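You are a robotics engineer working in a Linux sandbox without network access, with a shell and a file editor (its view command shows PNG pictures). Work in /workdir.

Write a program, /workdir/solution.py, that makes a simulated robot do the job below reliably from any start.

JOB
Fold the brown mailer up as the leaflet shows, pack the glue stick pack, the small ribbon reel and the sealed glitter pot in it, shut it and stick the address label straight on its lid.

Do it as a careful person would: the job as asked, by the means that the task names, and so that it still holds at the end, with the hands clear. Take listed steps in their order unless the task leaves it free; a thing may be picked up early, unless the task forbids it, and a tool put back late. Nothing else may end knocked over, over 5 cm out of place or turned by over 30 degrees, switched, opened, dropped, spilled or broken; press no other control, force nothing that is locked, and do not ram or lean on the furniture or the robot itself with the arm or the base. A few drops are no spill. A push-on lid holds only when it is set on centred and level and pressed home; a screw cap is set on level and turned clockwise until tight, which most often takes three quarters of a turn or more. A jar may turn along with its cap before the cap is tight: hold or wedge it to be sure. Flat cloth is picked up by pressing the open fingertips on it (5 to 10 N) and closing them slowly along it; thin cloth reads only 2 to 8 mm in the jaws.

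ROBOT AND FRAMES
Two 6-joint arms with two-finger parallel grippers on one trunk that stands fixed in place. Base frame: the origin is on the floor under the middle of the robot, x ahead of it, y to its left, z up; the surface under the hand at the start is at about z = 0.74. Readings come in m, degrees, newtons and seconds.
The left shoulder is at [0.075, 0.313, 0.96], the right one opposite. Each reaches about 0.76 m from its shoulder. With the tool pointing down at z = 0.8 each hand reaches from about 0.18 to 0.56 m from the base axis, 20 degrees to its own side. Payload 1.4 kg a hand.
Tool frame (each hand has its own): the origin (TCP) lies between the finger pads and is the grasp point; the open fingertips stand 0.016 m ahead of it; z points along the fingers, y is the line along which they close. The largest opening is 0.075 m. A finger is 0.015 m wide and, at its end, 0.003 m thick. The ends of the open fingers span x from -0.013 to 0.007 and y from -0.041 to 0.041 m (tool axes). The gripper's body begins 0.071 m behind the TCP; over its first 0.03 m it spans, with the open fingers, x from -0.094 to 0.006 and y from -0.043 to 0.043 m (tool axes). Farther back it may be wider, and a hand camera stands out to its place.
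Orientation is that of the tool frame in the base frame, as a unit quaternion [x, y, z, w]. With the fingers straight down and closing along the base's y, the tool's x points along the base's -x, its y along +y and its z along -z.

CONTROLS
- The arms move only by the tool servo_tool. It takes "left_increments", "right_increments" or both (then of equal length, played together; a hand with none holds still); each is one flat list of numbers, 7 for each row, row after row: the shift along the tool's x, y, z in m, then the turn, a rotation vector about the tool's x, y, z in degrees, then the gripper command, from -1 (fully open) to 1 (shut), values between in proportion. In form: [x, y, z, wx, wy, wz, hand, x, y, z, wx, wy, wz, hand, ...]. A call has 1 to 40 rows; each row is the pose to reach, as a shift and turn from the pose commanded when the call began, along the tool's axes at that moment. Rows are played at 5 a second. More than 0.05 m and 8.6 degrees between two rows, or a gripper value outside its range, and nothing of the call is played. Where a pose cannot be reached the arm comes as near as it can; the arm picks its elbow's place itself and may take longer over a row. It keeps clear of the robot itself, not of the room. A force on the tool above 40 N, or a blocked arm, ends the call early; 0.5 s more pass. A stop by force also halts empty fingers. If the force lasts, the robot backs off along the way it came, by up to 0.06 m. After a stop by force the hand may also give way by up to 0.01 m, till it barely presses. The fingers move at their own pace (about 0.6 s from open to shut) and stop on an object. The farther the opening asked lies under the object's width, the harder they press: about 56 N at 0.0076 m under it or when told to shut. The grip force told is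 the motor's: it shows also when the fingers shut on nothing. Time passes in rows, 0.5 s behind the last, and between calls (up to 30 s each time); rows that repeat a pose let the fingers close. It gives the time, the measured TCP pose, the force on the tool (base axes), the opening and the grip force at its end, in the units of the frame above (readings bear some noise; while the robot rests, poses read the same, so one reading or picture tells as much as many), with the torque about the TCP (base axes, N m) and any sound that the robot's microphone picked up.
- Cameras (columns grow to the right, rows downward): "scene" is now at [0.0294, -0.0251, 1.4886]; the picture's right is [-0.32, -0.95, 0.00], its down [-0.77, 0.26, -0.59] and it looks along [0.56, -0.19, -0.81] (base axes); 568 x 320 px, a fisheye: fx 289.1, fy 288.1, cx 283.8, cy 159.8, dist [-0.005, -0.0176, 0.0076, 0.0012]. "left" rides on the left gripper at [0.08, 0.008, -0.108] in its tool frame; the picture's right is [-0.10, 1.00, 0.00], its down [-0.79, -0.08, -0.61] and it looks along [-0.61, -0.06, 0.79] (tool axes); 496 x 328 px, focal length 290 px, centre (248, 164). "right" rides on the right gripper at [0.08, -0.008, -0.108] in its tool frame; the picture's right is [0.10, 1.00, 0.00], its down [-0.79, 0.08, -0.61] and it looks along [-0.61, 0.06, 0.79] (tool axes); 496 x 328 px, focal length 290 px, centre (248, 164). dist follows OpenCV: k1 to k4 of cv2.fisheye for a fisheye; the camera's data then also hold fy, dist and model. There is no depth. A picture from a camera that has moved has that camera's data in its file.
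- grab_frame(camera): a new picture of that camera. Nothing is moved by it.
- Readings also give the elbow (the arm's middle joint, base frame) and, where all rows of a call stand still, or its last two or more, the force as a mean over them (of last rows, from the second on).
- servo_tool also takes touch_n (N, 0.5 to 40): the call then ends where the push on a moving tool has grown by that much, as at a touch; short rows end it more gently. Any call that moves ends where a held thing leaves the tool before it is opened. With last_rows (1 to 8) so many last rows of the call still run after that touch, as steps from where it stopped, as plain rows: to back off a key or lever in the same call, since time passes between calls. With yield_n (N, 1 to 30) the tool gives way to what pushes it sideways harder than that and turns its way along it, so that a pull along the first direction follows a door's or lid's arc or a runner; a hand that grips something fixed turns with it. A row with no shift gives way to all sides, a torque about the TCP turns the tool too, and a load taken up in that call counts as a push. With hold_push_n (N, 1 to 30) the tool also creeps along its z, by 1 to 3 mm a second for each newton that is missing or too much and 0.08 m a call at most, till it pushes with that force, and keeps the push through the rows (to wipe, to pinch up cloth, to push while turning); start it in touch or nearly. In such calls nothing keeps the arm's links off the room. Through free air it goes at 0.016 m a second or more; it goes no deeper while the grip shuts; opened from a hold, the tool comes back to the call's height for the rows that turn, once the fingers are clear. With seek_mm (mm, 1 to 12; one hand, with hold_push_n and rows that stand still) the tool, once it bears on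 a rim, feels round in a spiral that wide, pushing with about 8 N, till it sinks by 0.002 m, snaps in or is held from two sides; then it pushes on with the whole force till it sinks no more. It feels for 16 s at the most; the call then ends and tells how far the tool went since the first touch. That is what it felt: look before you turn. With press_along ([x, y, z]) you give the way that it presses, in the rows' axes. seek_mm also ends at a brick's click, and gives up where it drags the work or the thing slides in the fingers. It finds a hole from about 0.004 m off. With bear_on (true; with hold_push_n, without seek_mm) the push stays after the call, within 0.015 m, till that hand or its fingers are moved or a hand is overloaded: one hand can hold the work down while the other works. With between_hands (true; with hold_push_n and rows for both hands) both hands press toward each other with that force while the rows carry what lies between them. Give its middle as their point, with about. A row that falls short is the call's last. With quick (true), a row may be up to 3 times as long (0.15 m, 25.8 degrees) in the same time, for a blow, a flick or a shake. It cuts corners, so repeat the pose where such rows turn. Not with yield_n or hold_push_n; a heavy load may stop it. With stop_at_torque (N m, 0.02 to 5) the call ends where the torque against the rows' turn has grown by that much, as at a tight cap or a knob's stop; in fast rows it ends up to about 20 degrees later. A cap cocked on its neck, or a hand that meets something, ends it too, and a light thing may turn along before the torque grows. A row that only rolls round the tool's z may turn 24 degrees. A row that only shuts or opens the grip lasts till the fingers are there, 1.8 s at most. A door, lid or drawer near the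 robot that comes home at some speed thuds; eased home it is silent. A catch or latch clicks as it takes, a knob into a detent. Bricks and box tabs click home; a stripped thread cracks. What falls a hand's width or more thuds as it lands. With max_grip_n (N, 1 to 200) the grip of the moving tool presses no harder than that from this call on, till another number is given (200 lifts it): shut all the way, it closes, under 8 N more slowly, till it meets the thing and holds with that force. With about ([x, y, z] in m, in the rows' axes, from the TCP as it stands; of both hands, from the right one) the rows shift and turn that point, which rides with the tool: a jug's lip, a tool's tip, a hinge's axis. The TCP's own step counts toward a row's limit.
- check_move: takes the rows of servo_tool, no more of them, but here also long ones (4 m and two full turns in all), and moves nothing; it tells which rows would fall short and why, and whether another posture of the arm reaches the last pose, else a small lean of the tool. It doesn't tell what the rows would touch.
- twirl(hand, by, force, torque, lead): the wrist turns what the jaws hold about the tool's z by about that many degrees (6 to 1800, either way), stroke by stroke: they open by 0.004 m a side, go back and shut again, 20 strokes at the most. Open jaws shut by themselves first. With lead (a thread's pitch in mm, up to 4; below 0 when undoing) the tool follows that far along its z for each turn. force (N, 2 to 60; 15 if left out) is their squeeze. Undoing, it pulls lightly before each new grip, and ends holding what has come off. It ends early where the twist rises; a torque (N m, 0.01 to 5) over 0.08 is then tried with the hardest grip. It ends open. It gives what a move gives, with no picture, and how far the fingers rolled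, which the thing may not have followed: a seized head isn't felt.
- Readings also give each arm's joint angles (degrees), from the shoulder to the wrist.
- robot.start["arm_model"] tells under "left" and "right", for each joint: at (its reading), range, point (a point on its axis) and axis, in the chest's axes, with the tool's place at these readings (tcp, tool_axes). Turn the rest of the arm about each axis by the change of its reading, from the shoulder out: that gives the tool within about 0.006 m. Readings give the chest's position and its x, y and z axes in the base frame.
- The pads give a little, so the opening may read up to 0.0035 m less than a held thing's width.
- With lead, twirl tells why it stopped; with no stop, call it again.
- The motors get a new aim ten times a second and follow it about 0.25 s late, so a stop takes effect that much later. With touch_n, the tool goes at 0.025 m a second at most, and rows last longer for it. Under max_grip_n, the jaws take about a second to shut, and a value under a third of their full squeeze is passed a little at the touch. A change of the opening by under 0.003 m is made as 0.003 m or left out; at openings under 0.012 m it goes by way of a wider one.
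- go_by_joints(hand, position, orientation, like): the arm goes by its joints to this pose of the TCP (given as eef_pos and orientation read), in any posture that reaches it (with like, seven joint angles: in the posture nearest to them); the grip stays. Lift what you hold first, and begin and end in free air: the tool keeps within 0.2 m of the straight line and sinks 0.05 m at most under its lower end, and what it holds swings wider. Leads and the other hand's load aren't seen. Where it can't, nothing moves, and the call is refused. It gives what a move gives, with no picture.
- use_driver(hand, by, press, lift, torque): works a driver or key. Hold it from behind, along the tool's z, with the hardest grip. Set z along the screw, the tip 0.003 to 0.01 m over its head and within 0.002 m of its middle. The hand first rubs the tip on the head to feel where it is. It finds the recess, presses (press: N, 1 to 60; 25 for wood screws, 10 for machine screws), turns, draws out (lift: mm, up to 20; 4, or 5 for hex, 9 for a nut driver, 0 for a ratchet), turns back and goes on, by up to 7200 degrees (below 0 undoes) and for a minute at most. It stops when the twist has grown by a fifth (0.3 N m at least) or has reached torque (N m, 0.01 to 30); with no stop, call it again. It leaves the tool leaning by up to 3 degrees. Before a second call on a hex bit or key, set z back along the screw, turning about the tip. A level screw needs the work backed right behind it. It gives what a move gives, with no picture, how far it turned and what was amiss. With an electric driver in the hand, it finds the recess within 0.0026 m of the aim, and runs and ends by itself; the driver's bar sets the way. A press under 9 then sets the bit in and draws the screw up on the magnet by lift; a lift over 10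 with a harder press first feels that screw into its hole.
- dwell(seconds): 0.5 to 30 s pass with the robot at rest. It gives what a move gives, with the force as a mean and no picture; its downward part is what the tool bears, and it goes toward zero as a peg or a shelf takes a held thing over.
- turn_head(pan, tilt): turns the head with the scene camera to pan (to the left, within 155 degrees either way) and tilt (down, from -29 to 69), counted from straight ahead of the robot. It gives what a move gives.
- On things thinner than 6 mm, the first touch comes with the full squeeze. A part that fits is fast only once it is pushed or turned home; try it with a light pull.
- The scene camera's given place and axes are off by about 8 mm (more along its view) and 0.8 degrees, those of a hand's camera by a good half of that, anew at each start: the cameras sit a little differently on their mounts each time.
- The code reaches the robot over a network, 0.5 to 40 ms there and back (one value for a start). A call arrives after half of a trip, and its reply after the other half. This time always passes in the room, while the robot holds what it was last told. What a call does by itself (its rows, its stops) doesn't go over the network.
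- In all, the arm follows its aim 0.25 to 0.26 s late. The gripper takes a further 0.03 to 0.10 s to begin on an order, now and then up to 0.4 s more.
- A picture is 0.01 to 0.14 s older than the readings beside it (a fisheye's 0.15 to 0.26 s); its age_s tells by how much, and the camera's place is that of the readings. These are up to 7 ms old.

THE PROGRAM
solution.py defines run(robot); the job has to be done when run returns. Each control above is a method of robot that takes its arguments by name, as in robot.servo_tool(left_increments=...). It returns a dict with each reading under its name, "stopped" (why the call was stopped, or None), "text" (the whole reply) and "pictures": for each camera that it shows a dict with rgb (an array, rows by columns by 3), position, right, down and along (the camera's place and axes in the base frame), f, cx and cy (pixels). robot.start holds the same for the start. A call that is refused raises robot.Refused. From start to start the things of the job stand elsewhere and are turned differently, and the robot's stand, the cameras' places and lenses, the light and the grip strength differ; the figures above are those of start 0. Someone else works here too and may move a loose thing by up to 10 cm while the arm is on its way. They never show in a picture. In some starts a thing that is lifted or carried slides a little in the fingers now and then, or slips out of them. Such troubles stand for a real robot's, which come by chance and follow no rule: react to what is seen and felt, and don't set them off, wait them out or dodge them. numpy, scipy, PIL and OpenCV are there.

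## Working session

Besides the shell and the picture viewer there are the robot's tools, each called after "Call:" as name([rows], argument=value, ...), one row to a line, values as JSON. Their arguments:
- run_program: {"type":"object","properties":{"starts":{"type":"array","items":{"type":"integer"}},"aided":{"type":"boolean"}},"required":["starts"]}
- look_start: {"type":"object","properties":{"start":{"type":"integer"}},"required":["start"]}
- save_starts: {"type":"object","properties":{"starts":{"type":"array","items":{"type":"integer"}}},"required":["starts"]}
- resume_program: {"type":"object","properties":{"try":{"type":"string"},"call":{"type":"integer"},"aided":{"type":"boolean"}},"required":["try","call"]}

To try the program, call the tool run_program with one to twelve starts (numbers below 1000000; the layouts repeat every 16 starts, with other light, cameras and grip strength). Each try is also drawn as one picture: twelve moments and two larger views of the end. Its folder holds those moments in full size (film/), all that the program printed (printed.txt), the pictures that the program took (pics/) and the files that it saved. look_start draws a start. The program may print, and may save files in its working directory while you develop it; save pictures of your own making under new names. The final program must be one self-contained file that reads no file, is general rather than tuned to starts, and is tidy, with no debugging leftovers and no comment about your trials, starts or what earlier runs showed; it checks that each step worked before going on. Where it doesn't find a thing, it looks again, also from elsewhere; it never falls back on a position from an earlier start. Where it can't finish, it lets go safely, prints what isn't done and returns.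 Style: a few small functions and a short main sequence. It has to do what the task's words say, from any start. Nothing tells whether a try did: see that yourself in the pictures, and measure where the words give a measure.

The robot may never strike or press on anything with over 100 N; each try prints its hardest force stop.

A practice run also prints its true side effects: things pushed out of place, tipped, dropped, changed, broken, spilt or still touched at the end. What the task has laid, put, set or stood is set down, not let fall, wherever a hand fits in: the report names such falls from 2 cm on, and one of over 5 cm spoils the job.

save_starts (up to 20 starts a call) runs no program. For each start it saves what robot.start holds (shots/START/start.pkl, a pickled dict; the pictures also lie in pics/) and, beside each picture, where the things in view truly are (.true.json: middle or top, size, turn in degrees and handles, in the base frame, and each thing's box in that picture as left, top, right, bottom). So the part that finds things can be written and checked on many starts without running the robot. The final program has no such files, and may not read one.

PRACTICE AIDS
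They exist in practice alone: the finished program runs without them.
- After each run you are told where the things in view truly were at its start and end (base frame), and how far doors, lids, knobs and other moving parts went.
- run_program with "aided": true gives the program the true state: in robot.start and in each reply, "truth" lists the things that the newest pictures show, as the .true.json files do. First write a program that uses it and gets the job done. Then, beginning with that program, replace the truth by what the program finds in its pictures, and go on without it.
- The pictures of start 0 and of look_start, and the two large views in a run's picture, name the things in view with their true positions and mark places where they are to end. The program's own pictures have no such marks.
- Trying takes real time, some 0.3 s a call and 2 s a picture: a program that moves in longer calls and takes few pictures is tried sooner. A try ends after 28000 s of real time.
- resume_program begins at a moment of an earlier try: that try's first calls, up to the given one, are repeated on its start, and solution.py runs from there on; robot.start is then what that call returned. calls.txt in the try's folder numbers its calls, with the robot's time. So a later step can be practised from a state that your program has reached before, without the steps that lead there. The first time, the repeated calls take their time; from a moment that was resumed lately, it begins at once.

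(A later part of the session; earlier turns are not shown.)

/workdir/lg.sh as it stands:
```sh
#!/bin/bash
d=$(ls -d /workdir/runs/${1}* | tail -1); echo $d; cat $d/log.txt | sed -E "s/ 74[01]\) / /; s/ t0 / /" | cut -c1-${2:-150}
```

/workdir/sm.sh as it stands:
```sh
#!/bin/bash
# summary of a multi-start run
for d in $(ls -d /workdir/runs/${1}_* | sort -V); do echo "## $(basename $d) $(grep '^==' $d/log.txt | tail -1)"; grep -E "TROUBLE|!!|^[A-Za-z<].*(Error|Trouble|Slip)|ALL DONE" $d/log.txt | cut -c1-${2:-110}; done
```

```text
truly, at the end (base frame, m): brown mailer middle [0.416, -0.106, 0.741], turned -98.0 degrees; glue stick pack middle [0.453, 0.117, 0.761], turned 0.0 degrees; brown mailer inside top [0.42, -0.107, 0.743], turned -98.0 degrees; small ribbon reel middle [0.348, 0.133, 0.764], turned 65.0 degrees; address label middle [0.395, -0.485, 0.815], turned -103.0 degrees; brown mailer lid middle [0.469, -0.114, 0.844], turned to -1.5 degrees (shut 90.0, open 0.0); brown mailer right lid wing middle [0.455, -0.209, 0.845], turned to 1.3 degrees (shut 90.0, open 0.0); brown mailer right inner wall middle [0.401, -0.209, 0.795], turned to 57.6 degrees (shut 90.0, open 0.0); brown mailer right wall top middle [0.397, -0.232, 0.781], turned to 54.7 degrees (shut 90.0, open 0.0); brown mailer tuck flap middle [0.471, -0.115, 0.917], turned to 1.1 degrees (shut 90.0, open 0.0); brown mailer right outer wall middle [0.4, -0.213, 0.759], turned to 42.1 degrees (shut 90.0, open 0.0); brown mailer back wall middle [0.467, -0.114, 0.768], turned to 89.5 degrees (shut 90.0, open 0.0); brown mailer left lid wing middle [0.483, -0.019, 0.845], turned to 0.1 degrees (shut 90.0, open 0.0); brown mailer front wall middle [0.363, -0.099, 0.768], turned to 85.5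 degrees (shut 90.0, open 0.0); brown mailer left front ear middle [0.398, -0.016, 0.768], turned to 85.1 degrees (shut 90.0, open 0.0); brown mailer left back ear middle [0.458, -0.026, 0.767], turned to 87.4 degrees (shut 90.0, open 0.0)
truly, parts that move: brown mailer right front ear turns from 90 (shut) to 0 (open) degrees: -0 at the start, -21.9 to 166.6 on the way, 80.4 at the end; brown mailer right lid wing turns from 90 (shut) to 0 (open) degrees: 0 at the start, 0 to 6.9 on the way, 1.3 at the end; brown mailer right back ear turns from 90 (shut) to 0 (open) degrees: 0 at the start, -68.8 to 149.6 on the way, 89.5 at the end; brown mailer lid turns from 90 (shut) to 0 (open) degrees: -0 at the start, -20 to 4.8 on the way, -1.5 at the end; brown mailer back wall turns from 90 (shut) to 0 (open) degrees: -0 at the start, -0 to 157.9 on the way, 89.5 at the end; brown mailer right inner wall turns from 90 (shut) to 0 (open) degrees: -0 at the start, -2 to 110.1 on the way, 57.6 at the end; brown mailer right outer wall turns from 90 (shut) to 0 (open) degrees: -0 at the start, -0.1 to 91.2 on the way, 42.1 at the end; brown mailer right wall top turns from 90 (shut) to 0 (open) degrees: -0 at the start, -0 to 97.7 on the way, 54.7 at the end

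start 4: the program ran to its end; ended at 1017 s after 515 calls; force stops 0; side effects: order label is still touched; picture: runs/097_start4/film.png
truly, at the start (base frame, m): brown mailer middle [0.392, -0.023, 0.741], turned 8.0 degrees; glue stick pack middle [0.285, 0.384, 0.761], turned 71.0 degrees; brown mailer inside top [0.392, -0.019, 0.743], turned 8.0 degrees; small ribbon reel middle [0.352, 0.276, 0.764], turned -121.0 degrees; sealed glitter pot middle [0.372, 0.421, 0.765], turned -106.0 degrees; address label middle [0.322, -0.377, 0.815], turned -59.0 degrees; brown mailer left outer wall middle [0.279, -0.039, 0.741], turned to -0.0 degrees (shut 90.0, open 0.0); brown mailer left wall top middle [0.249, -0.043, 0.741], turned to -0.0 degrees (shut 90.0, open 0.0); brown mailer left inner wall middle [0.22, -0.047, 0.741], turned to -0.0 degrees (shut 90.0, open 0.0); brown mailer left back ear middle [0.276, 0.038, 0.741], turned to 0.0 degrees (shut 90.0, open 0.0); brown mailer left front ear middle [0.297, -0.114, 0.741], turned to -0.0 degrees (shut 90.0, open 0.0); brown mailer tuck flap middle [0.361, 0.202, 0.741], turned to -0.0 degrees (shut 90.0, open 0.0); order parts board middle [0.388, 0.352, 0.746], turned -79.0 degrees; brown mailer back wall middle [0.382, 0.054, 0.741], turned to -0.0 degrees (shut 90.0, open 0.0); brown mailer front wall middle [0.403, -0.1, 0.741], turned to 0.0 degrees (shut 90.0, open 0.0); brown mailer left lid wing middle [0.276, 0.117, 0.741], turned to 0.0 degrees (shut 90.0, open 0.0)
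truly, at the end (base frame, m): brown mailer inside top [0.411, 0.048, 0.743], turned -96.0 degrees; address label middle [0.228, -0.526, 0.921], turned -98.0 degrees; brown mailer lid middle [0.408, 0.048, 0.792], turned to 91.4 degrees (shut 90.0, open 0.0); brown mailer left wall top middle [0.416, 0.133, 0.794], turned to 94.9 degrees (shut 90.0, open 0.0); brown mailer left lid wing middle [0.416, 0.125, 0.773], turned to 90.2 degrees (shut 90.0, open 0.0); brown mailer left inner wall middle [0.415, 0.129, 0.768], turned to 84.3 degrees (shut 90.0, open 0.0); brown mailer front wall middle [0.356, 0.053, 0.768], turned to 89.3 degrees (shut 90.0, open 0.0); brown mailer tuck flap middle [0.359, 0.053, 0.767], turned to 88.1 degrees (shut 90.0, open 0.0); brown mailer left outer wall middle [0.416, 0.136, 0.768], turned to 89.5 degrees (shut 90.0, open 0.0); brown mailer back wall middle [0.458, 0.043, 0.768], turned to 91.2 degrees (shut 90.0, open 0.0); brown mailer right wall top middle [0.398, -0.037, 0.794], turned to 92.6 degrees (shut 90.0, open 0.0); brown mailer right inner wall middle [0.399, -0.033, 0.769], turned to 86.7 degrees (shut 90.0, open 0.0); brown mailer right outer wall middle [0.398, -0.04, 0.768], turned to 89.5 degrees (shut 90.0, open 0.0); label feeder middle [0.361, -0.354, 0.777], turned -59.0 degrees; order parts board middle [0.388, 0.352, 0.746], turned -79.0 degrees; order leaflet middle [0.748, 0.05, 0.873], turned -89.0 degrees
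truly, parts that move: brown mailer left outer wall turns from 90 (shut) to 0 (open) degrees: -0 at the start, -0.1 to 90.5 on the way, 89.5 at the end; brown mailer left wall top turns from 90 (shut) to 0 (open) degrees: -0 at the start, -0.1 to 98.9 on the way, 94.9 at the end; brown mailer left inner wall turns from 90 (shut) to 0 (open) degrees: -0 at the start, -0.1 to 111.1 on the way, 84.3 at the end; brown mailer left back ear turns from 90 (shut) to 0 (open) degrees: 0 at the start, -50.8 to 152.4 on the way, 89.4 at the end; brown mailer left front ear turns from 90 (shut) to 0 (open) degrees: -0 at the start, -23.9 to 163 on the way, 89.4 at the end; brown mailer tuck flap turns from 90 (shut) to 0 (open) degrees: -0 at the start, -3 to 134.4 on the way, 88.1 at the end; brown mailer back wall turns from 90 (shut) to 0 (open) degrees: -0 at the start, -0 to 152.5 on the way, 91.2 at the end; brown mailer front wall turns from 90 (shut) to 0 (open) degrees: 0 at the start, 0 to 144.9 on the way, 89.3 at the end

start 5: the program ran to its end; ended at 511 s after 254 calls; force stops 0; side effects: none; picture: runs/097_start5/film.png
truly, at the start (base frame, m): brown mailer middle [0.433, -0.063, 0.741], turned 133.0 degrees; glue stick pack middle [0.402, 0.225, 0.761], turned -56.0 degrees; brown mailer inside top [0.43, -0.065, 0.743], turned 133.0 degrees; small ribbon reel middle [0.309, 0.156, 0.761], turned -132.0 degrees; sealed glitter pot middle [0.333, 0.304, 0.765], turned -148.0 degrees; address label middle [0.361, -0.404, 0.815], turned -75.0 degrees; brown mailer lid middle [0.321, -0.168, 0.741], turned to -0.0 degrees (shut 90.0, open 0.0); brown mailer right lid wing middle [0.254, -0.099, 0.741], turned to 0.0 degrees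 (shut 90.0, open 0.0); brown mailer right inner wall middle [0.314, 0.064, 0.741], turned to -0.0 degrees (shut 90.0, open 0.0); brown mailer back wall middle [0.376, -0.116, 0.741], turned to -0.0 degrees (shut 90.0, open 0.0); brown mailer tuck flap middle [0.268, -0.218, 0.741], turned to -0.0 degrees (shut 90.0, open 0.0); brown mailer right wall top middle [0.334, 0.043, 0.741], turned to -0.0 degrees (shut 90.0, open 0.0); brown mailer right back ear middle [0.304, -0.037, 0.741], turned to 0.0 degrees (shut 90.0, open 0.0); order parts board middle [0.359, 0.231, 0.746], turned -113.0 degrees; brown mailer right outer wall middle [0.355, 0.021, 0.741], turned to -0.0 degrees (shut 90.0, open 0.0); brown mailer right front ear middle [0.416, 0.068, 0.741], turned to -0.0 degrees (shut 90.0, open 0.0)
truly, at the end (base frame, m): brown mailer middle [0.352, -0.021, 0.742], turned 146.0 degrees; glue stick pack middle [0.402, 0.225, 0.761], turned -56.0 degrees; brown mailer inside top [0.35, -0.025, 0.743], turned 146.0 degrees; small ribbon reel middle [0.297, 0.167, 0.763], turned -148.0 degrees; sealed glitter pot middle [0.333, 0.304, 0.765], turned -148.0 degrees; address label middle [0.361, -0.404, 0.815], turned -75.0 degrees; brown mailer tuck flap middle [0.225, -0.21, 0.742], turned to -0.1 degrees (shut 90.0, open 0.0); brown mailer lid middle [0.266, -0.149, 0.742], turned to 0.0 degrees (shut 90.0, open 0.0); brown mailer left lid wing middle [0.345, -0.204, 0.742], turned to 0.0 degrees (shut 90.0, open 0.0); order parts board middle [0.359, 0.231, 0.746], turned -113.0 degrees; brown mailer right front ear middle [0.306, 0.102, 0.742], turned to 0.0 degrees (shut 90.0, open 0.0); brown mailer back wall middle [0.308, -0.086, 0.742], turned to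 0.0 degrees (shut 90.0, open 0.0); brown mailer right lid wing middle [0.186, -0.096, 0.742], turned to 0.0 degrees (shut 90.0, open 0.0); brown mailer left back ear middle [0.398, -0.145, 0.742], turned to 0.0 degrees (shut 90.0, open 0.0); brown mailer right inner wall middle [0.208, 0.076, 0.742], turned to -0.0 degrees (shut 90.0, open 0.0); brown mailer right wall top middle [0.232, 0.06, 0.742], turned to -0.0 degrees (shut 90.0, open 0.0)
truly, parts that move: brown mailer lid turns from 90 (shut) to 0 (open) degrees: -0 at the start, -0 to -0 on the way, 0 at the end; brown mailer right lid wing turns from 90 (shut) to 0 (open) degrees: 0 at the start, 0 to 0 on the way, 0 at the end; brown mailer right inner wall turns from 90 (shut) to 0 (open) degrees: -0 at the start, -0 to -0 on the way, -0 at the end; brown mailer back wall turns from 90 (shut) to 0 (open) degrees: -0 at the start, -0 to 0.1 on the way, 0 at the end; brown mailer tuck flap turns from 90 (shut) to 0 (open) degrees: -0 at the start, -0.1 to -0 on the way, -0.1 at the end; brown mailer right wall top turns from 90 (shut) to 0 (open) degrees: -0 at the start, -0 to -0 on the way, -0 at the end; brown mailer right back ear turns from 90 (shut) to 0 (open) degrees: 0 at the start, 0 to 0 on the way, 0 at the end; brown mailer right outer wall turns from 90 (shut) to 0 (open) degrees: -0 at the start, -0 to -0 on the way, 0 at the end

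start 6: the program ran to its end; ended at 859 s after 436 calls; force stops 0; side effects: none; picture: runs/097_start6/film.png
truly, at the start (base frame, m): brown mailer middle [0.35, 0.024, 0.741], turned -157.0 degrees; glue stick pack middle [0.328, 0.304, 0.76], turned -124.0 degrees; brown mailer inside top [0.351, 0.02, 0.743], turned -157.0 degrees; small ribbon reel middle [0.437, 0.34, 0.764], turned 0.0 degrees; sealed glitter pot middle [0.318, 0.482, 0.76], turned -146.0 degrees; address label middle [0.319, -0.298, 0.815], turned -94.0 degrees; brown mailer right outer wall middle [0.244, -0.021, 0.741], turned to -0.0 degrees (shut 90.0, open 0.0); brown mailer right wall top middle [0.216, -0.033, 0.741], turned to -0.0 degrees (shut 90.0, open 0.0); brown mailer right back ear middle [0.281, -0.089, 0.741], turned to 0.0 degrees (shut 90.0, open 0.0); brown mailer right inner wall middle [0.19, -0.044, 0.741], turned to -0.0 degrees (shut 90.0, open 0.0); brown mailer right front ear middle [0.221, 0.052, 0.741], turned to -0.0 degrees (shut 90.0, open 0.0); brown mailer back wall middle [0.38, -0.048, 0.741], turned to -0.0 degrees (shut 90.0, open 0.0); brown mailer front wall middle [0.319, 0.095, 0.741], turned to 0.0 degrees (shut 90.0, open 0.0); brown mailer right lid wing middle [0.322, -0.157, 0.741], turned to 0.0 degrees (shut 90.0, open 0.0); order parts board middle [0.401, 0.399, 0.746], turned -83.0 degrees; brown mailer lid middle [0.41, -0.119, 0.741], turned to -0.0 degrees (shut 90.0, open 0.0)
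truly, at the end (base frame, m): address label middle [0.424, -0.01, 0.794], turned -86.0 degrees; order parts board middle [0.401, 0.399, 0.746], turned -83.0 degrees; label feeder middle [0.364, -0.301, 0.777], turned -94.0 degrees
truly, parts that move: brown mailer right outer wall turns from 90 (shut) to 0 (open) degrees: -0 at the start, -0.1 to 90.5 on the way, 89.5 at the end; brown mailer right wall top turns from 90 (shut) to 0 (open) degrees: -0 at the start, -0 to 98.6 on the way, 89.5 at the end; brown mailer right back ear turns from 90 (shut) to 0 (open) degrees: 0 at the start, -30.2 to 152.5 on the way, 89.4 at the end; brown mailer right inner wall turns from 90 (shut) to 0 (open) degrees: -0 at the start, -0 to 109 on the way, 89.7 at the end; brown mailer right front ear turns from 90 (shut) to 0 (open) degrees: -0 at the start, -27.9 to 159.8 on the way, 89.4 at the end; brown mailer back wall turns from 90 (shut) to 0 (open) degrees: -0 at the start, -0 to 147.4 on the way, 91.2 at the end; brown mailer front wall turns from 90 (shut) to 0 (open) degrees: 0 at the start, 0 to 146.7 on the way, 89.3 at the end; brown mailer right lid wing turns from 90 (shut) to 0 (open) degrees: 0 at the start, 0 to 172 on the way, 88.8 at the end

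start 7: the program ran to its end; ended at 964 s after 476 calls; force stops 0; side effects: none; picture: runs/097_start7/film.png
truly, at the start (base frame, m): brown mailer middle [0.453, -0.046, 0.741], turned 117.0 degrees; glue stick pack middle [0.464, 0.342, 0.761], turned 144.0 degrees; brown mailer inside top [0.449, -0.048, 0.743], turned 117.0 degrees; small ribbon reel middle [0.378, 0.214, 0.76], turned -48.0 degrees; sealed glitter pot middle [0.355, 0.373, 0.765], turned 120.0 degrees; address label middle [0.41, -0.413, 0.815], turned -74.0 degrees; brown mailer lid middle [0.316, -0.117, 0.741], turned to -0.0 degrees (shut 90.0, open 0.0); brown mailer tuck flap middle [0.251, -0.15, 0.741], turned to -0.0 degrees (shut 90.0, open 0.0); brown mailer back wall middle [0.383, -0.082, 0.741], turned to -0.0 degrees (shut 90.0, open 0.0); brown mailer right lid wing middle [0.271, -0.032, 0.741], turned to 0.0 degrees (shut 90.0, open 0.0); brown mailer left lid wing middle [0.359, -0.203, 0.741], turned to 0.0 degrees (shut 90.0, open 0.0); brown mailer right back ear middle [0.336, 0.014, 0.741], turned to 0.0 degrees (shut 90.0, open 0.0); brown mailer left back ear middle [0.434, -0.177, 0.741], turned to 0.0 degrees (shut 90.0, open 0.0); brown mailer right outer wall middle [0.401, 0.056, 0.741], turned to -0.0 degrees (shut 90.0, open 0.0); brown mailer left outer wall middle [0.505, -0.149, 0.741], turned to -0.0 degrees (shut 90.0, open 0.0); brown mailer right inner wall middle [0.374, 0.108, 0.741], turned to 0.0 degrees (shut 90.0, open 0.0)
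truly, at the end (base frame, m): address label middle [0.411, -0.073, 0.794], turned -81.0 degrees; label feeder middle [0.454, -0.401, 0.777], turned -74.0 degrees; order parts board middle [0.414, 0.307, 0.746], turned -88.0 degrees
truly, parts that move: brown mailer lid turns from 90 (shut) to 0 (open) degrees: -0 at the start, -68.9 to 91.5 on the way, 91.4 at the end; brown mailer tuck flap turns from 90 (shut) to 0 (open) degrees: -0 at the start, -2.4 to 134.3 on the way, 88.1 at the end; brown mailer back wall turns from 90 (shut) to 0 (open) degrees: -0 at the start, -0 to 150.3 on the way, 91.2 at the end; brown mailer right lid wing turns from 90 (shut) to 0 (open) degrees: 0 at the start, 0 to 172 on the way, 88.8 at the end; brown mailer left lid wing turns from 90 (shut) to 0 (open) degrees: 0 at the start, 0 to 172 on the way, 88.8 at the end; brown mailer right back ear turns from 90 (shut) to 0 (open) degrees: 0 at the start, -42.4 to 153.6 on the way, 89.4 at the end; brown mailer left back ear turns from 90 (shut) to 0 (open) degrees: 0 at the start, -42.4 to 149.7 on the way, 89.4 at the end; brown mailer right outer wall turns from 90 (shut) to 0 (open) degrees: -0 at the start, -0.1 to 90.5 on the way, 89.5 at the end

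start 10: the program ran to its end; ended at 779 s after 385 calls; force stops 0; side effects: none; picture: runs/097_start10/film.png
truly, at the start (base frame, m): brown mailer middle [0.334, -0.08, 0.741], turned -132.0 degrees; glue stick pack middle [0.442, 0.246, 0.761], turned -96.0 degrees; brown mailer inside top [0.337, -0.083, 0.743], turned -132.0 degrees; small ribbon reel middle [0.218, 0.183, 0.76], turned 42.0 degrees; sealed glitter pot middle [0.372, 0.235, 0.765], turned -140.0 degrees; address label middle [0.312, -0.443, 0.815], turned -110.0 degrees; brown mailer right outer wall middle [0.257, -0.166, 0.741], turned to -0.0 degrees (shut 90.0, open 0.0); brown mailer right back ear middle [0.32, -0.211, 0.741], turned to 0.0 degrees (shut 90.0, open 0.0); brown mailer right wall top middle [0.238, -0.189, 0.741], turned to -0.0 degrees (shut 90.0, open 0.0); brown mailer right inner wall middle [0.218, -0.21, 0.741], turned to -0.0 degrees (shut 90.0, open 0.0); brown mailer back wall middle [0.392, -0.132, 0.741], turned to -0.0 degrees (shut 90.0, open 0.0); brown mailer right front ear middle [0.205, -0.11, 0.741], turned to -0.0 degrees (shut 90.0, open 0.0); brown mailer front wall middle [0.276, -0.029, 0.741], turned to 0.0 degrees (shut 90.0, open 0.0); brown mailer right lid wing middle [0.386, -0.255, 0.741], turned to 0.0 degrees (shut 90.0, open 0.0); brown mailer lid middle [0.449, -0.183, 0.741], turned to -0.0 degrees (shut 90.0, open 0.0); brown mailer left back ear middle [0.462, -0.051, 0.741], turned to 0.0 degrees (shut 90.0, open 0.0)
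truly, at the end (base frame, m): brown mailer middle [0.425, -0.068, 0.741], turned -90.0 degrees; glue stick pack middle [0.453, -0.071, 0.752], turned 91.0 degrees; brown mailer inside top [0.429, -0.068, 0.743], turned -90.0 degrees; small ribbon reel middle [0.218, 0.183, 0.76], turned 42.0 degrees; sealed glitter pot middle [0.372, 0.235, 0.765], turned -140.0 degrees; address label middle [0.312, -0.443, 0.815], turned -110.0 degrees; order parts board middle [0.357, 0.254, 0.746], turned -96.0 degrees; brown mailer left wall top middle [0.424, 0.017, 0.794], turned to 94.8 degrees (shut 90.0, open 0.0); brown mailer left outer wall middle [0.424, 0.02, 0.768], turned to 89.5 degrees (shut 90.0, open 0.0); label feeder middle [0.355, -0.459, 0.777], turned -110.0 degrees; brown mailer left inner wall middle [0.424, 0.013, 0.768], turned to 84.4 degrees (shut 90.0, open 0.0); brown mailer right wall top middle [0.425, -0.153, 0.795], turned to 83.2 degrees (shut 90.0, open 0.0); brown mailer right lid wing middle [0.494, -0.145, 0.846], turned to 90.3 degrees (shut 90.0, open 0.0); brown mailer right outer wall middle [0.425, -0.157, 0.768], turned to 89.5 degrees (shut 90.0, open 0.0); brown mailer front wall middle [0.373, -0.068, 0.768], turned to 89.7 degrees (shut 90.0, open 0.0); brown mailer right inner wall middle [0.425, -0.15, 0.77], turned to 95.9 degrees (shut 90.0, open 0.0)
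truly, parts that move: brown mailer right outer wall turns from 90 (shut) to 0 (open) degrees: -0 at the start, -0.1 to 90.4 on the way, 89.5 at the end; brown mailer right back ear turns from 90 (shut) to 0 (open) degrees: 0 at the start, -30.1 to 149.5 on the way, 89.4 at the end; brown mailer right wall top turns from 90 (shut) to 0 (open) degrees: -0 at the start, -0 to 92.2 on the way, 83.2 at the end; brown mailer right inner wall turns from 90 (shut) to 0 (open) degrees: -0 at the start, -0 to 112.1 on the way, 95.9 at the end; brown mailer back wall turns from 90 (shut) to 0 (open) degrees: -0 at the start, -0 to 147.4 on the way, 89.1 at the end; brown mailer right front ear turns from 90 (shut) to 0 (open) degrees: -0 at the start, -22.3 to 157.3 on the way, 89.4 at the end; brown mailer front wall turns from 90 (shut) to 0 (open) degrees: 0 at the start, 0 to 144.3 on the way, 89.7 at the end; brown mailer right lid wing turns from 90 (shut) to 0 (open) degrees: 0 at the start, 0 to 172 on the way, 90.3 at the end
```

```bash
cd /workdir && ./sm.sh 097 170
```

```text
## 097_start0 == s18: call 460, t=0 s, real 2109 s
   TROUBLE the ribbon reel was missed
   TROUBLE inner
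ALL DONE
## 097_start1 == s18: call 432, t=0 s, real 2067 s
   TROUBLE inner
ALL DONE
## 097_start2 == s7: call 150, t=0 s, real 833 s
   !! a move ended early: stopped in row 10 (left hand): the arm was blocked; the commanded pose is now the measured one {'left': [54]}
   !! a move ended early: stopped in row 10 (left hand): the arm was blocked; the commanded pose is now the measured one {'right': [41]}
   TROUBLE a move ended early: stopped in row 10 (left hand): the arm was blocked; the commanded pose is now the measured one
   !! a move ended early: stopped in row 30 (right hand): the force on the tool passed its limit at 51 N (the readings are from after the stop); the commanded pose is now
   TROUBLE a move ended early: stopped in row 30 (right hand): the force on the tool passed its limit at 51 N (the readings are from after the stop); the commanded pose i
<run_path>.Trouble: the tab did not click
## 097_start3 == s17: call 457, t=0 s, real 2149 s
   TROUBLE the left wing did not stay bent
   TROUBLE the flap was missed
   !! a pose is out of reach {'right': [-11, -20, -20]}
   TROUBLE a pose is out of reach
   TROUBLE the label is not to be seen
<run_path>.Trouble: the label is not to be seen
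## 097_start4 == s17: call 466, t=0 s, real 2103 s
   TROUBLE the lid did not stay bent
   TROUBLE the label is not in the hand
   TROUBLE the label is not to be seen
<run_path>.Trouble: the label is not to be seen
## 097_start5 == s0: call 30, t=0 s, real 102 s
   TROUBLE the blank could not be turned
   TROUBLE the blank could not be turned
<run_path>.Trouble: the blank could not be turned
## 097_start6 == s18: call 435, t=0 s, real 2030 s
   TROUBLE inner
ALL DONE
## 097_start7 == s18: call 475, t=0 s, real 2116 s
   TROUBLE the lid did not stay bent
   TROUBLE inner
ALL DONE
## 097_start10 == s14: call 358, t=0 s, real 1644 s
   !! a move ended early: stopped in row 4 (left hand): the held thing left the tool; the commanded pose is now the measured one {'left': [25, 25]}
   TROUBLE a move ended early: stopped in row 4 (left hand): the held thing left the tool; the commanded pose is now the measured one
   !! a move ended early: out of reach {'left': [-11, -17, -17]}
   TROUBLE a move ended early: out of reach
   !! a move ended early: out of reach {'left': [-11, -17, -17]}
   TROUBLE a move ended early: out of reach
   !! a move ended early: out of reach {'left': [-11, -17, -17]}
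<run_path>.Trouble: a move ended early: out of reach
## 097_start13 == s7: call 166, t=0 s, real 905 s
   !! a move ended early: stopped in row 1 (right hand): the force on the tool passed its limit at 40 N (the readings are from after the stop); the commanded pose is now 
   TROUBLE a move ended early: stopped in row 1 (right hand): the force on the tool passed its limit at 40 N (the readings are from after the stop); the commanded pose is
   TROUBLE the side wall was missed
<run_path>.Trouble: the side wall was missed
## 097_start14 == s18: call 490, t=0 s, real 2193 s
   TROUBLE the lid did not stay bent
   TROUBLE inner
ALL DONE
## 097_start15 == s18: call 437, t=0 s, real 2062 s
   TROUBLE inner
ALL DONE
```

```bash
cd /workdir && ./lg.sh 097_start2 190 | sed -n '/== s6/,$p' | head -150
```

```text
== s6: call 136, t=0 s, real 747 s
-- 6 starting the right wall
137 start_side: r(130 -24 17) e(1 -4 -1) F(-1 -1 1) w0 l(-44 -52 33) e(1 -0 0) F(-0 0 1) w35 | (402 -124 -92 
138 press: r(130 -23 6) e(2 -3 -0) F(4 -7 26) w0 | (403 -123 742) -92 Rtop=1
139 grip l(-44 -52 33) F(-1 0 0) w2.4/59N | (404 -123 742) -92 front=90
140 start_side: l(3 -52 108) e(-3 -1 -4) F(-2 -2 -2) w2/59N | (403 -142 796) -92 t38 front=88 Router=38
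141 wait 10 | (403 -142 796) -92 t38 
142 start_side: l(-20 -50 84) e(0 2 -0) F(3 2 1) w2/59N | (404 -130 778) -92 t24 front=90 Router=24
143 let_go: r(125 -21 97) e(-3 -0 0) F(0 -1 -1) w0 | (404 -131 778) -92 t24 
144 start_side: l(-44 -49 35) e(1 2 2) F(1 1 -0) w2/59N | (405 -125 742) -92 t1 front=89 Router=19
145 grip l(-46 -51 34) F(0 -1 0) w35.4/0N | (405 -125 -92 front=86
146 let_go: l(-45 -50 103) e(0 2 0) F(2 2 -1) w35 | (405 -125 -92 
150   look scene ok n354 0.79  (412 -122 -92) front=81~1 back=82~0 lid=-4~1 LfrontE=84~1 LbackE=88~1 RfrontE=85~1 RbackE=87~1 Router=20~2 | (405 -125 -92 
150   look left ok n296 0.73 dtip(0 -1 0) (412 -122 -92) front=81~1 back=82~0 lid=-4~1 LfrontE=84~1 LbackE=88~1 RfrontE=85~1 RbackE=87~1 Router=20~1 | (405 -125 -92 
150   look right ok n297 0.77 dtip(0 -1 1) (413 -122 -92) front=81~0 back=82~0 lid=-4~1 LfrontE=84~1 LbackE=88~1 RfrontE=85~1 RbackE=87~1 Router=20~1 | (405 -125 -92 
150 SURVEY Router 23>20/19 cpu0.6
== s7: call 150, t=0 s, real 833 s
-- 7 rolling the right wall
151 come_down: l(-14 9 26) e(2 1 7) F(1 1 0) w0 | (405 -125 -92 
152 press: l(-18 6 3) e(-2 -2 -4) F(-1 -2 17) w0 | (405 -125 -92 
153 raise_side: r(176 -24 101) e(0 -4 -1) F(0 -1 0) w60 | (405 -125 -92 
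154   look right ok n138 0.60 dtip(-3 1 -1) (412 -124 -92) front=82~0 back=82~0 lid=-4~1 LfrontE=84~1 LbackE=88~1 RfrontE=85~1 RbackE=87~1 Router=19~1 | (405 -125 -92 
155 raise_side: r(176 -19 25) e(0 1 1) F(-1 1 1) w60 | (405 -125 -92 
156 raise_side: r(124 -19 86) e(0 1 0) F(-0 -2 1) w30 | (405 -125 -92 Rinner=4 Router=54 Rtop=5
157 crease_top: r(128 -25 39) e(-1 -1 -0) F(1 -0 1) w30 | (405 -125 -92 Rinner=1 Router=32 Rtop=1
158 grip r(128 -24 38) F(1 0 0) w2.4/59N | (405 -125 -92 Router=39 Rtop=4
159 crease_top: r(130 -27 36) e(-4 -3 2) F(3 3 3) w2/59N | (404 -125 -93 Router=36 Rtop=16
160 crease_top: r(136 -27 26) e(-2 -3 0) F(1 4 4) w2/59N | (404 -126 742) -93 Rinner=-0 Router=23 Rtop=46
161 crease_top: r(139 -27 18) e(-1 -3 1) F(0 2 4) w2/59N | (404 -126 -93 Router=13 Rtop=78
162 crease_top: r(131 -26 36) e(2 -2 -2) F(1 2 -1) w2/59N | (404 -126 -93 Rinner=-2 Router=34 Rtop=50
163 grip r(131 -26 37) F(0 -1 -1) w25.2/0N | (404 -126 -93 Rinner=-1 Router=32 Rtop=40
164 crease_top: r(138 -23 104) e(-1 1 -1) F(-1 0 -1) w25 | (404 -126 -93 Rinner=1 Router=31 Rtop=38
165 square_walls: r(170 20 161) e(0 -0 1) F(-1 -1 -0) w0 | (404 -126 -93 
166 nudge: r(113 96 106) e(-1 1 2) F(-0 1 1) w0 | (404 -126 -93 
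167 nudge: r(110 41 109) e(4 -1 -6) F(3 5 -0) w0 | (404 -126 -93 back=92 lid=5 Router=29 Rwing=7
168 nudge: r(152 92 146) e(-1 -3 -4) F(-1 2 -1) w0 | (404 -126 -93 lid=-1 Rwing=1
169 square_walls: r(170 23 159) e(-0 3 -1) F(2 4 1) w0 | (404 -126 -93 
170 nudge: r(69 -92 41) e(2 -6 0) F(-0 -1 1) w0 | (404 -126 -93 
171 nudge: r(66 -50 46) e(2 2 -0) F(-1 -5 -1) w0 | (406 -126 -92 front=93 RfrontE=87
172 nudge: r(94 -96 94) e(-2 3 2) F(-1 2 -1) w0 | (406 -126 -92 front=86 RfrontE=85
173 roll_side: r(192 -11 45) e(2 -0 -1) F(-1 -0 1) w10 | (406 -126 -92 
174 roll_side: r(106 -10 50) e(-2 1 -0) F(1 -1 2) w60 | (406 -126 -92 RbackE=88 Rinner=8 Router=67 Rtop=84
175 roll_side: r(84 -13 53) e(-4 -2 -0) F(1 -1 1) w52 | (406 -126 -92 RfrontE=88 Rinner=7 Router=81 Rtop=77
176 roll_side: r(71 -14 51) e(-2 -3 -2) F(3 -1 3) w48 | (406 -126 -92 RbackE=90 RfrontE=90 Router=90 Rtop=75
177 roll_side: r(69 -15 37) e(-1 -4 -4) F(1 3 1) w48 | (406 -126 -92 Rinner=13 Rtop=96
178 roll_side: r(70 -15 24) e(-0 -4 -2) F(0 -0 1) w43 | (406 -126 -92 Rinner=37 Rtop=97
179 roll_side: r(69 -13 11) e(-1 -2 -3) F(-1 -2 1) w42 | (406 -126 -92 Rinner=43 Router=90
180 seat_tab: r(76 -13 10) e(1 -2 -4) F(-2 -0 -1) w29/2N | (406 -126 -92 Rinner=60
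   >> stopped in row 2 (left hand): the force on the tool passed its limit at 40 N (the readings are from after the stop); the commanded pose is now the measured one
   >> stopped in row 10 (left hand): the arm was blocked; the commanded pose is now the measured one
   !! a move ended early: stopped in row 10 (left hand): the arm was blocked; the commanded pose is now the measured one {'left': [54]}
182 play: l(-12 14 10) e(6 5 4) F(0 -0 -1) w0 | (407 -124 742) -93 Rinner=110 Rtop=70
   !! a move ended early: stopped in row 10 (left hand): the arm was blocked; the commanded pose is now the measured one {'right': [41]}
182 seat_tab: r(82 -14 11) e(-4 -3 -4) F(0 -0 0) w8/41N | (407 -124 742) -93 
   TROUBLE a move ended early: stopped in row 10 (left hand): the arm was blocked; the commanded pose is now the measured one
183 grip r(82 -14 11) F(0 1 1) w30.6/0N | (407 -125 -93 Rinner=109
184 retreat: r(81 -52 82) e(-1 -0 -0) F(-1 2 -1) w31 | (407 -125 -93 
185 retreat: l(-64 -17 65) e(-5 -5 -6) F(2 2 -1) w0 | (407 -125 -93 
189   look scene ok n298 0.76  (414 -122 -92) front=86~1 back=92~1 lid=-4~1 LfrontE=84~1 LbackE=88~1 RfrontE=85~1 RbackE=87~1 Router=87~1 Rtop=42~3 Rinner=24~3 | (407 -125 -93 
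189   look left ok n247 0.75 dtip(-0 0 0) (414 -122 -92) front=85~1 back=92~0 lid=-4~1 LfrontE=84~1 LbackE=88~1 RfrontE=85~1 RbackE=87~1 Router=87~1 Rtop=42~3 Rinner=24~3 | (407 -125 -93 
189   look right ok n269 0.76 dtip(1 0 0) (414 -122 -92) front=85~1 back=93~0 lid=-4~1 LfrontE=84~1 LbackE=88~1 RfrontE=85~1 RbackE=87~1 Router=88~1 Rtop=41~3 Rinner=24~3 | (407 -125 -93 
189 SURVEY Router 40>88/90 Rinner 0>24/108 cpu1.1
190 come_down: l(-16 7 17) e(0 -1 -2) F(0 1 2) w0 | (407 -125 -93 
191 press: l(-21 4 3) e(-4 -3 -3) F(-1 -1 16) w0 | (407 -125 -93 
   >> stopped in row 30 (right hand): the force on the tool passed its limit at 51 N (the readings are from after the stop); the commanded pose is now the measured one
   !! a move ended early: stopped in row 30 (right hand): the force on the tool passed its limit at 51 N (the readings are from after the stop); the commanded pose is now the measured one {'
192 seat_tab: r(106 -44 63) e(31 -33 49) F(-1 0 1) w31 | (407 -125 -93 
   TROUBLE a move ended early: stopped in row 30 (right hand): the force on the tool passed its limit at 51 N (the readings are from after the stop); the commanded pose is now the measured o
193 grip r(103 -36 65) F(-0 1 3) w51.0/0N | (410 -116 -93 Rinner=108
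194 retreat: r(99 -66 133) e(-2 3 -5) F(0 0 -1) w51 | (411 -115 -94 
195 retreat: l(-65 -18 65) e(-5 -4 -6) F(3 3 -1) w0 | (411 -115 -94 
199   look scene ok n298 0.77  (418 -113 -93) front=84~1 back=93~0 lid=-4~1 LfrontE=84~1 LbackE=88~1 RfrontE=85~1 RbackE=87~1 Router=87~1 Rtop=41~3 Rinner=24~3 | (411 -115 -94 
199   look left ok n242 0.76 dtip(0 -0 0) (419 -113 -93) front=84~0 back=93~0 lid=-4~1 LfrontE=84~1 LbackE=88~1 RfrontE=85~1 RbackE=87~1 Router=87~1 Rtop=41~3 Rinner=24~3 | (411 -115 -94 
199   look right ok n271 0.77 dtip(1 -0 0) (419 -113 -93) front=84~0 back=93~0 lid=-3~1 LfrontE=84~1 LbackE=88~1 RfrontE=85~1 RbackE=87~1 Router=88~1 Rtop=41~3 Rinner=24~3 | (411 -115 -94 
199 SURVEY Router 88>88/90 Rinner 24>24/108 cpu1.0
200 come_down: l(-15 10 20) e(1 2 2) F(-0 -0 2) w0 | (411 -115 -94 
201 press: l(-19 4 3) e(-2 -4 -4) F(-3 -2 15) w0 | (411 -115 -94 
202 seat_tab: r(121 -19 25) e(46 -8 11) F(13 -7 20) w30 | (411 -115 -94 back=91 RfrontE=104 Rinner=64 Router=91 Rtop=54
203 seat_tab: r(106 -12 17) e(20 -1 2) F(3 -2 7) w0 | (411 -115 -94 RfrontE=96
204 seat_tab: r(119 -21 6) e(30 -10 -7) F(1 -4 13) w0 | (411 -115 -94 RfrontE=90 Router=90
205 seat_tab: r(128 -22 7) e(39 -11 -6) F(0 -3 14) w16 | (411 -115 -94 RfrontE=95
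206 seat_tab: r(122 -23 7) e(37 -12 -4) F(9 -3 2) w15 | (411 -115 -94 RfrontE=96
207 seat_tab: r(120 -26 10) e(45 -15 -4) F(11 -4 4) w30 | (414 -108 -97 RfrontE=102 Router=91
208 seat_tab: r(99 -20 10) e(13 -9 -5) F(2 -1 1) w0 | (414 -108 -97 RfrontE=90
209 seat_tab: r(111 -23 6) e(22 -12 -7) F(-6 -4 18) w0 | (414 -108 -97 RfrontE=89 Router=85
210 seat_tab: r(120 -24 6) e(31 -13 -7) F(-3 -3 17) w16 | (414 -108 -97 Router=88
211 seat_tab: r(109 -24 6) e(24 -13 -5) F(7 -5 7) w15 | (415 -108 -97 front=85 RfrontE=91 Router=90
212 seat_tab: r(117 -25 10) e(41 -14 -4) F(11 -4 8) w30 | (415 -106 -98 back=90 RfrontE=101
213 seat_tab: r(97 -18 9) e(11 -7 -6) F(2 -1 -1) w0 | (415 -106 -98 RfrontE=91
214 seat_tab: r(107 -22 5) e(18 -11 -8) F(-3 -1 17) w0 | (415 -106 -98 RfrontE=89 Router=86
215 seat_tab: r(115 -23 6) e(26 -12 -7) F(-1 -4 19) w16 | (415 -106 -98 Router=90
216 seat_tab: r(107 -22 6) e(22 -11 -5) F(6 -4 4) w15 | (415 -106 -98 RfrontE=90 Router=90
217 grip r(111 -23 7) F(7 -4 4) w25.8/0N | (416 -105 -98 RfrontE=94
218 seat_tab: r(90 -45 74) e(5 3 -3) F(0 1 -2) w26 | (416 -105 -98 RfrontE=85 Router=52
219 click_tab: r(92 -3 70) e(-3 -3 -3) F(-2 2 0) w0 | (416 -105 -98 
220 press: r(104 -6 53) e(9 -5 -7) F(1 2 6) w0 | (416 -105 -98 RfrontE=80 Rinner=56 Router=40 Rtop=66
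221 let_go: r(99 2 103) e(3 3 3) F(0 -2 -1) w0 | (416 -105 -98 Rinner=58 Router=42 Rtop=55
222 let_go: l(-18 9 97) e(-1 1 -0) F(1 2 -2) w0 | (416 -106 -98 
Traceback (most recent call last):
  File "solution.py", line 1969, in run
    try: test(robot)
         ~~~~^^^^^^^
  File "solution.py", line 2017, in test
    def test(robot): go(robot)
                     ~~^^^^^^^
  File "solution.py", line 2013, in go
    log('--', k, step.name); carry_out(rig, step); mark(rig, f's{k + 1}')
                             ~~~~~~~~~^^^^^^^^^^^
  File "solution.py", line 1881, in carry_out
    raise Trouble(trouble)
<run_path>.Trouble: the tab did not click
```

```bash
cd /workdir && ./lg.sh 097_start13 190 | sed -n '/== s7/,$p' | head -120
```

```text
== s7: call 166, t=0 s, real 905 s
-- 7 rolling the right wall
167 come_down: l(-14 8 22) e(3 -0 4) F(0 -1 2) w0 | (415 -14 -92 
168 press: l(-20 4 4) e(-4 -4 -3) F(-1 -3 19) w0 | (415 -14 -92 
169 raise_side: r(176 -23 104) e(0 -3 2) F(0 2 -1) w60 | (415 -14 -92 
170   look right ok n136 0.55 dtip(-3 -1 -1) (417 -13 -92) front=82~0 back=82~0 lid=-4~1 LfrontE=83~1 LbackE=89~1 RfrontE=92~1 RbackE=88~1 Router=20~1 | (415 -14 -92 
171 raise_side: r(178 -19 23) e(2 1 -1) F(0 1 1) w60 | (415 -14 -92 
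172 raise_side: r(124 -19 87) e(0 1 1) F(-1 3 -1) w30 | (415 -14 -92 Rinner=4 Router=56 Rtop=4
173 crease_top: r(128 -27 39) e(-2 -3 1) F(1 -2 2) w30 | (415 -14 -92 Rinner=1 Router=34 Rtop=1
174 grip r(128 -26 39) F(1 -1 0) w2.3/60N | (415 -14 -92 Rinner=0 Router=42
175 crease_top: r(130 -28 37) e(-4 -4 4) F(-0 1 4) w2/61N | (414 -15 -93 Router=41 Rtop=11
176 crease_top: r(132 -29 34) e(-6 -5 8) F(2 0 8) w3/60N | (414 -15 -93 Rinner=-2 Router=37 Rtop=31
177 crease_top: r(139 -29 20) e(-0 -5 3) F(1 -3 5) w3/60N | (414 -15 -93 Rinner=-5 Router=16 Rtop=80
178 crease_top: r(133 -28 37) e(3 -4 -2) F(1 -3 1) w2/60N | (414 -15 -93 Rinner=-4 Router=36 Rtop=50
179 grip r(132 -28 37) F(-1 -1 0) w25.5/0N | (414 -15 -93 Rinner=-1 Router=33 Rtop=40
180 crease_top: r(138 -23 104) e(-1 1 -1) F(-0 -1 -0) w26 | (414 -15 -93 Rinner=1
181 square_walls: r(171 21 161) e(1 1 1) F(-1 -2 -1) w0 | (414 -15 -93 
182 nudge: r(113 93 103) e(-1 -2 -1) F(0 1 1) w0 | (414 -15 -93 
183 nudge: r(110 41 110) e(4 -1 -5) F(0 5 -1) w0 | (414 -15 -93 back=93 lid=3 Rtop=39 Rwing=7
184 nudge: r(154 95 150) e(2 1 0) F(-1 2 -1) w0 | (414 -15 -93 lid=-3 Rwing=1
185 square_walls: r(166 22 160) e(-4 2 0) F(0 3 0) w0 | (414 -15 -93 
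186 nudge: r(70 -87 40) e(3 -1 -2) F(1 0 0) w0 | (414 -15 -93 
187 nudge: r(66 -53 46) e(2 -1 -0) F(1 -5 1) w0 | (414 -15 -93 front=93
188 nudge: r(97 -99 92) e(0 -1 0) F(-1 -0 -2) w0 | (414 -15 -93 front=86
189 roll_side: r(190 -12 48) e(-1 -1 2) F(-0 -1 2) w10 | (415 -15 -93 
190 roll_side: r(106 -9 51) e(-2 2 1) F(-0 -1 3) w60 | (415 -15 -93 RbackE=89 Rinner=8 Router=70 Rtop=81
191 roll_side: r(84 -10 51) e(-3 1 -2) F(2 -0 2) w52 | (415 -15 -93 back=92 Rinner=7 Router=85 Rtop=75
192 roll_side: r(73 -11 50) e(1 0 -3) F(5 -1 3) w48 | (415 -15 -93 Rinner=10 Router=89
193 roll_side: r(71 -11 35) e(1 -0 -6) F(1 0 3) w48 | (415 -15 -93 RbackE=90 Rinner=25 Router=90 Rtop=88
194 roll_side: r(71 -11 22) e(1 0 -4) F(-1 1 2) w43 | (415 -15 -93 RfrontE=91 Rinner=36 Rtop=99
195 roll_side: r(70 -11 11) e(0 -0 -3) F(2 -2 -0) w40/1N | (415 -15 -93 Rinner=46
196 seat_tab: r(77 -10 11) e(1 1 -3) F(-2 0 -1) w30/1N | (415 -15 -93 Rinner=57
197 seat_tab: r(87 -10 11) e(1 1 -4) F(0 -0 1) w8/59N | (415 -15 -93 RfrontE=90 Rinner=110 Rtop=70
198 seat_tab: r(91 -13 9) e(2 -2 -4) F(-8 1 10) w8/59N | (415 -15 -93 
199 seat_tab: r(95 -14 7) e(6 -3 -6) F(-5 1 7) w17/3N | (415 -16 -93 Rinner=104 Rtop=76
200 seat_tab: r(83 -9 13) e(-2 2 2) F(0 0 0) w16 | (415 -16 -93 Rinner=103
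201 seat_tab: r(76 -8 14) e(0 3 -0) F(1 -1 -0) w32 | (415 -16 -93 
202 seat_tab: r(88 -8 13) e(2 3 -2) F(-3 4 0) w8/60N | (415 -16 -93 Rtop=77
203 seat_tab: r(93 -11 10) e(4 0 -3) F(-9 -1 14) w8/60N | (415 -16 -93 
   >> heard: click | stopped in row 1 (right hand): the force on the tool passed its limit at 40 N (the readings are from after the stop); the commanded pose is now the measured one
   !! a move ended early: stopped in row 1 (right hand): the force on the tool passed its limit at 40 N (the readings are from after the stop); the commanded pose is now the measured one {'r
204 seat_tab: r(90 -8 10) e(1 3 -3) F(-0 -1 0) w16 | (415 -17 -93 front=88 Rinner=98 Rtop=81
   TROUBLE a move ended early: stopped in row 1 (right hand): the force on the tool passed its limit at 40 N (the readings are from after the stop); the commanded pose is now the measured on
205 grip r(93 -10 9) F(1 -0 0) w36.5/0N | (415 -17 -93 
206 retreat: r(95 -52 76) e(4 -3 -3) F(-1 0 -2) w36 | (415 -17 -93 
207 retreat: l(-66 -19 66) e(-6 -5 -5) F(1 2 -1) w0 | (415 -17 -93 
211   look scene ok n303 0.81  (417 -13 -93) front=87~1 back=91~1 lid=-3~1 LfrontE=83~1 LbackE=89~1 RfrontE=93~1 RbackE=88~1 Router=90~2 Rtop=42~3 Rinner=-45~3 | (415 -17 -93 
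211   look left ok n245 0.70 dtip(-1 -0 0) (417 -14 -92) front=87~1 back=91~0 lid=-3~1 LfrontE=83~1 LbackE=89~1 RfrontE=93~1 RbackE=88~1 Router=90~2 Rtop=42~3 Rinner=-45~3 | (415 -17 -93 
211   look right ok n277 0.79 dtip(0 -0 0) (417 -14 -92) front=87~1 back=91~0 lid=-3~1 LfrontE=83~1 LbackE=89~1 RfrontE=93~1 RbackE=88~1 Router=90~1 Rtop=43~2 Rinner=-44~2 | (415 -17 -93 
211 SURVEY Router 40>90/90 Rinner 0>-44/98 cpu1.1
212 come_down: l(-18 11 27) e(-1 3 8) F(-1 -2 0) w0 | (415 -17 -93 
213 press: l(-17 5 4) e(-0 -3 -2) F(-3 -4 22) w0 | (415 -18 -93 
214 raise_side: r(175 -17 104) e(-1 3 2) F(0 1 1) w60 | (415 -18 -93 
215   look right ok n112 0.59 dtip(-1 -1 -0) (418 -14 -92) front=87~1 back=91~0 lid=-3~1 LfrontE=83~1 LbackE=89~1 RfrontE=93~1 RbackE=88~1 Router=90~1 Rtop=43~2 Rinner=-44~2 | (415 -18 -93 
216 raise_side: r(176 -23 24) e(0 -3 0) F(1 0 1) w60 | (415 -18 -93 
217 raise_side: r(123 -16 87) e(-1 4 1) F(0 3 -0) w30 | (415 -18 -93 
218 crease_top: r(130 -24 38) e(0 0 -1) F(0 -0 1) w30 | (415 -18 -93 
219 grip r(130 -24 38) F(0 0 -0) w0.0/46N | (415 -18 -93 
   TROUBLE the side wall was missed
220 retreat: r(184 -45 90) e(-2 -2 -2) F(-0 -3 -0) w0 | (415 -18 -93 
221 retreat: l(-60 -14 65) e(0 3 -3) F(1 2 -2) w0 | (416 -19 -93 
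225   look scene ok n305 0.80  (419 -15 -93) front=87~1 back=91~0 lid=-3~1 LfrontE=83~1 LbackE=89~1 RfrontE=93~1 RbackE=88~1 Router=90~2 Rtop=43~2 Rinner=-45~3 | (416 -19 -93 
225   look left ok n244 0.71 dtip(-0 -0 0) (419 -15 -92) front=87~0 back=91~0 lid=-3~1 LfrontE=83~1 LbackE=89~1 RfrontE=93~1 RbackE=88~1 Router=90~2 Rtop=43~2 Rinner=-45~3 | (416 -19 -93 
225   look right ok n277 0.79 dtip(0 0 0) (419 -15 -92) front=87~0 back=91~0 lid=-3~1 LfrontE=84~1 LbackE=89~1 RfrontE=93~1 RbackE=88~1 Router=90~1 Rtop=43~2 Rinner=-44~2 | (416 -19 -93 
225 SURVEY Router 90>90/90 Rinner -44>-44/98 cpu0.9
226 come_down: l(-18 12 22) e(-2 4 4) F(-1 -1 2) w0 | (416 -19 -93 
227 press: l(-19 3 5) e(-3 -5 -2) F(-2 -3 19) w0 | (416 -19 -93 
228 raise_side: r(175 -18 101) e(-1 2 -1) F(0 -2 1) w60 | (416 -19 -93 
229   look right ok n110 0.60 dtip(-0 1 -0) (419 -16 -93) front=87~0 back=91~0 lid=-3~1 LfrontE=84~1 LbackE=89~1 RfrontE=93~1 RbackE=88~1 Router=90~1 Rtop=44~2 Rinner=-44~2 | (416 -19 -93 
230 raise_side: r(177 -23 23) e(1 -3 -1) F(0 -2 2) w60 | (416 -19 -93 
231 raise_side: r(122 -16 89) e(-1 4 3) F(-0 1 1) w30 | (416 -19 -93 
232 crease_top: r(129 -23 39) e(-1 1 -0) F(-0 -0 1) w30 | (416 -19 -93 
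233 grip r(129 -23 39) F(-0 0 0) w0.0/46N | (416 -19 -93 
Traceback (most recent call last):
  File "solution.py", line 1969, in run
    try: test(robot)
         ~~~~^^^^^^^
  File "solution.py", line 2017, in test
    def test(robot): go(robot)
                     ~~^^^^^^^
  File "solution.py", line 2013, in go
    log('--', k, step.name); carry_out(rig, step); mark(rig, f's{k + 1}')
                             ~~~~~~~~~^^^^^^^^^^^
  File "solution.py", line 1881, in carry_out
    raise Trouble(trouble)
<run_path>.Trouble: the side wall was missed
```

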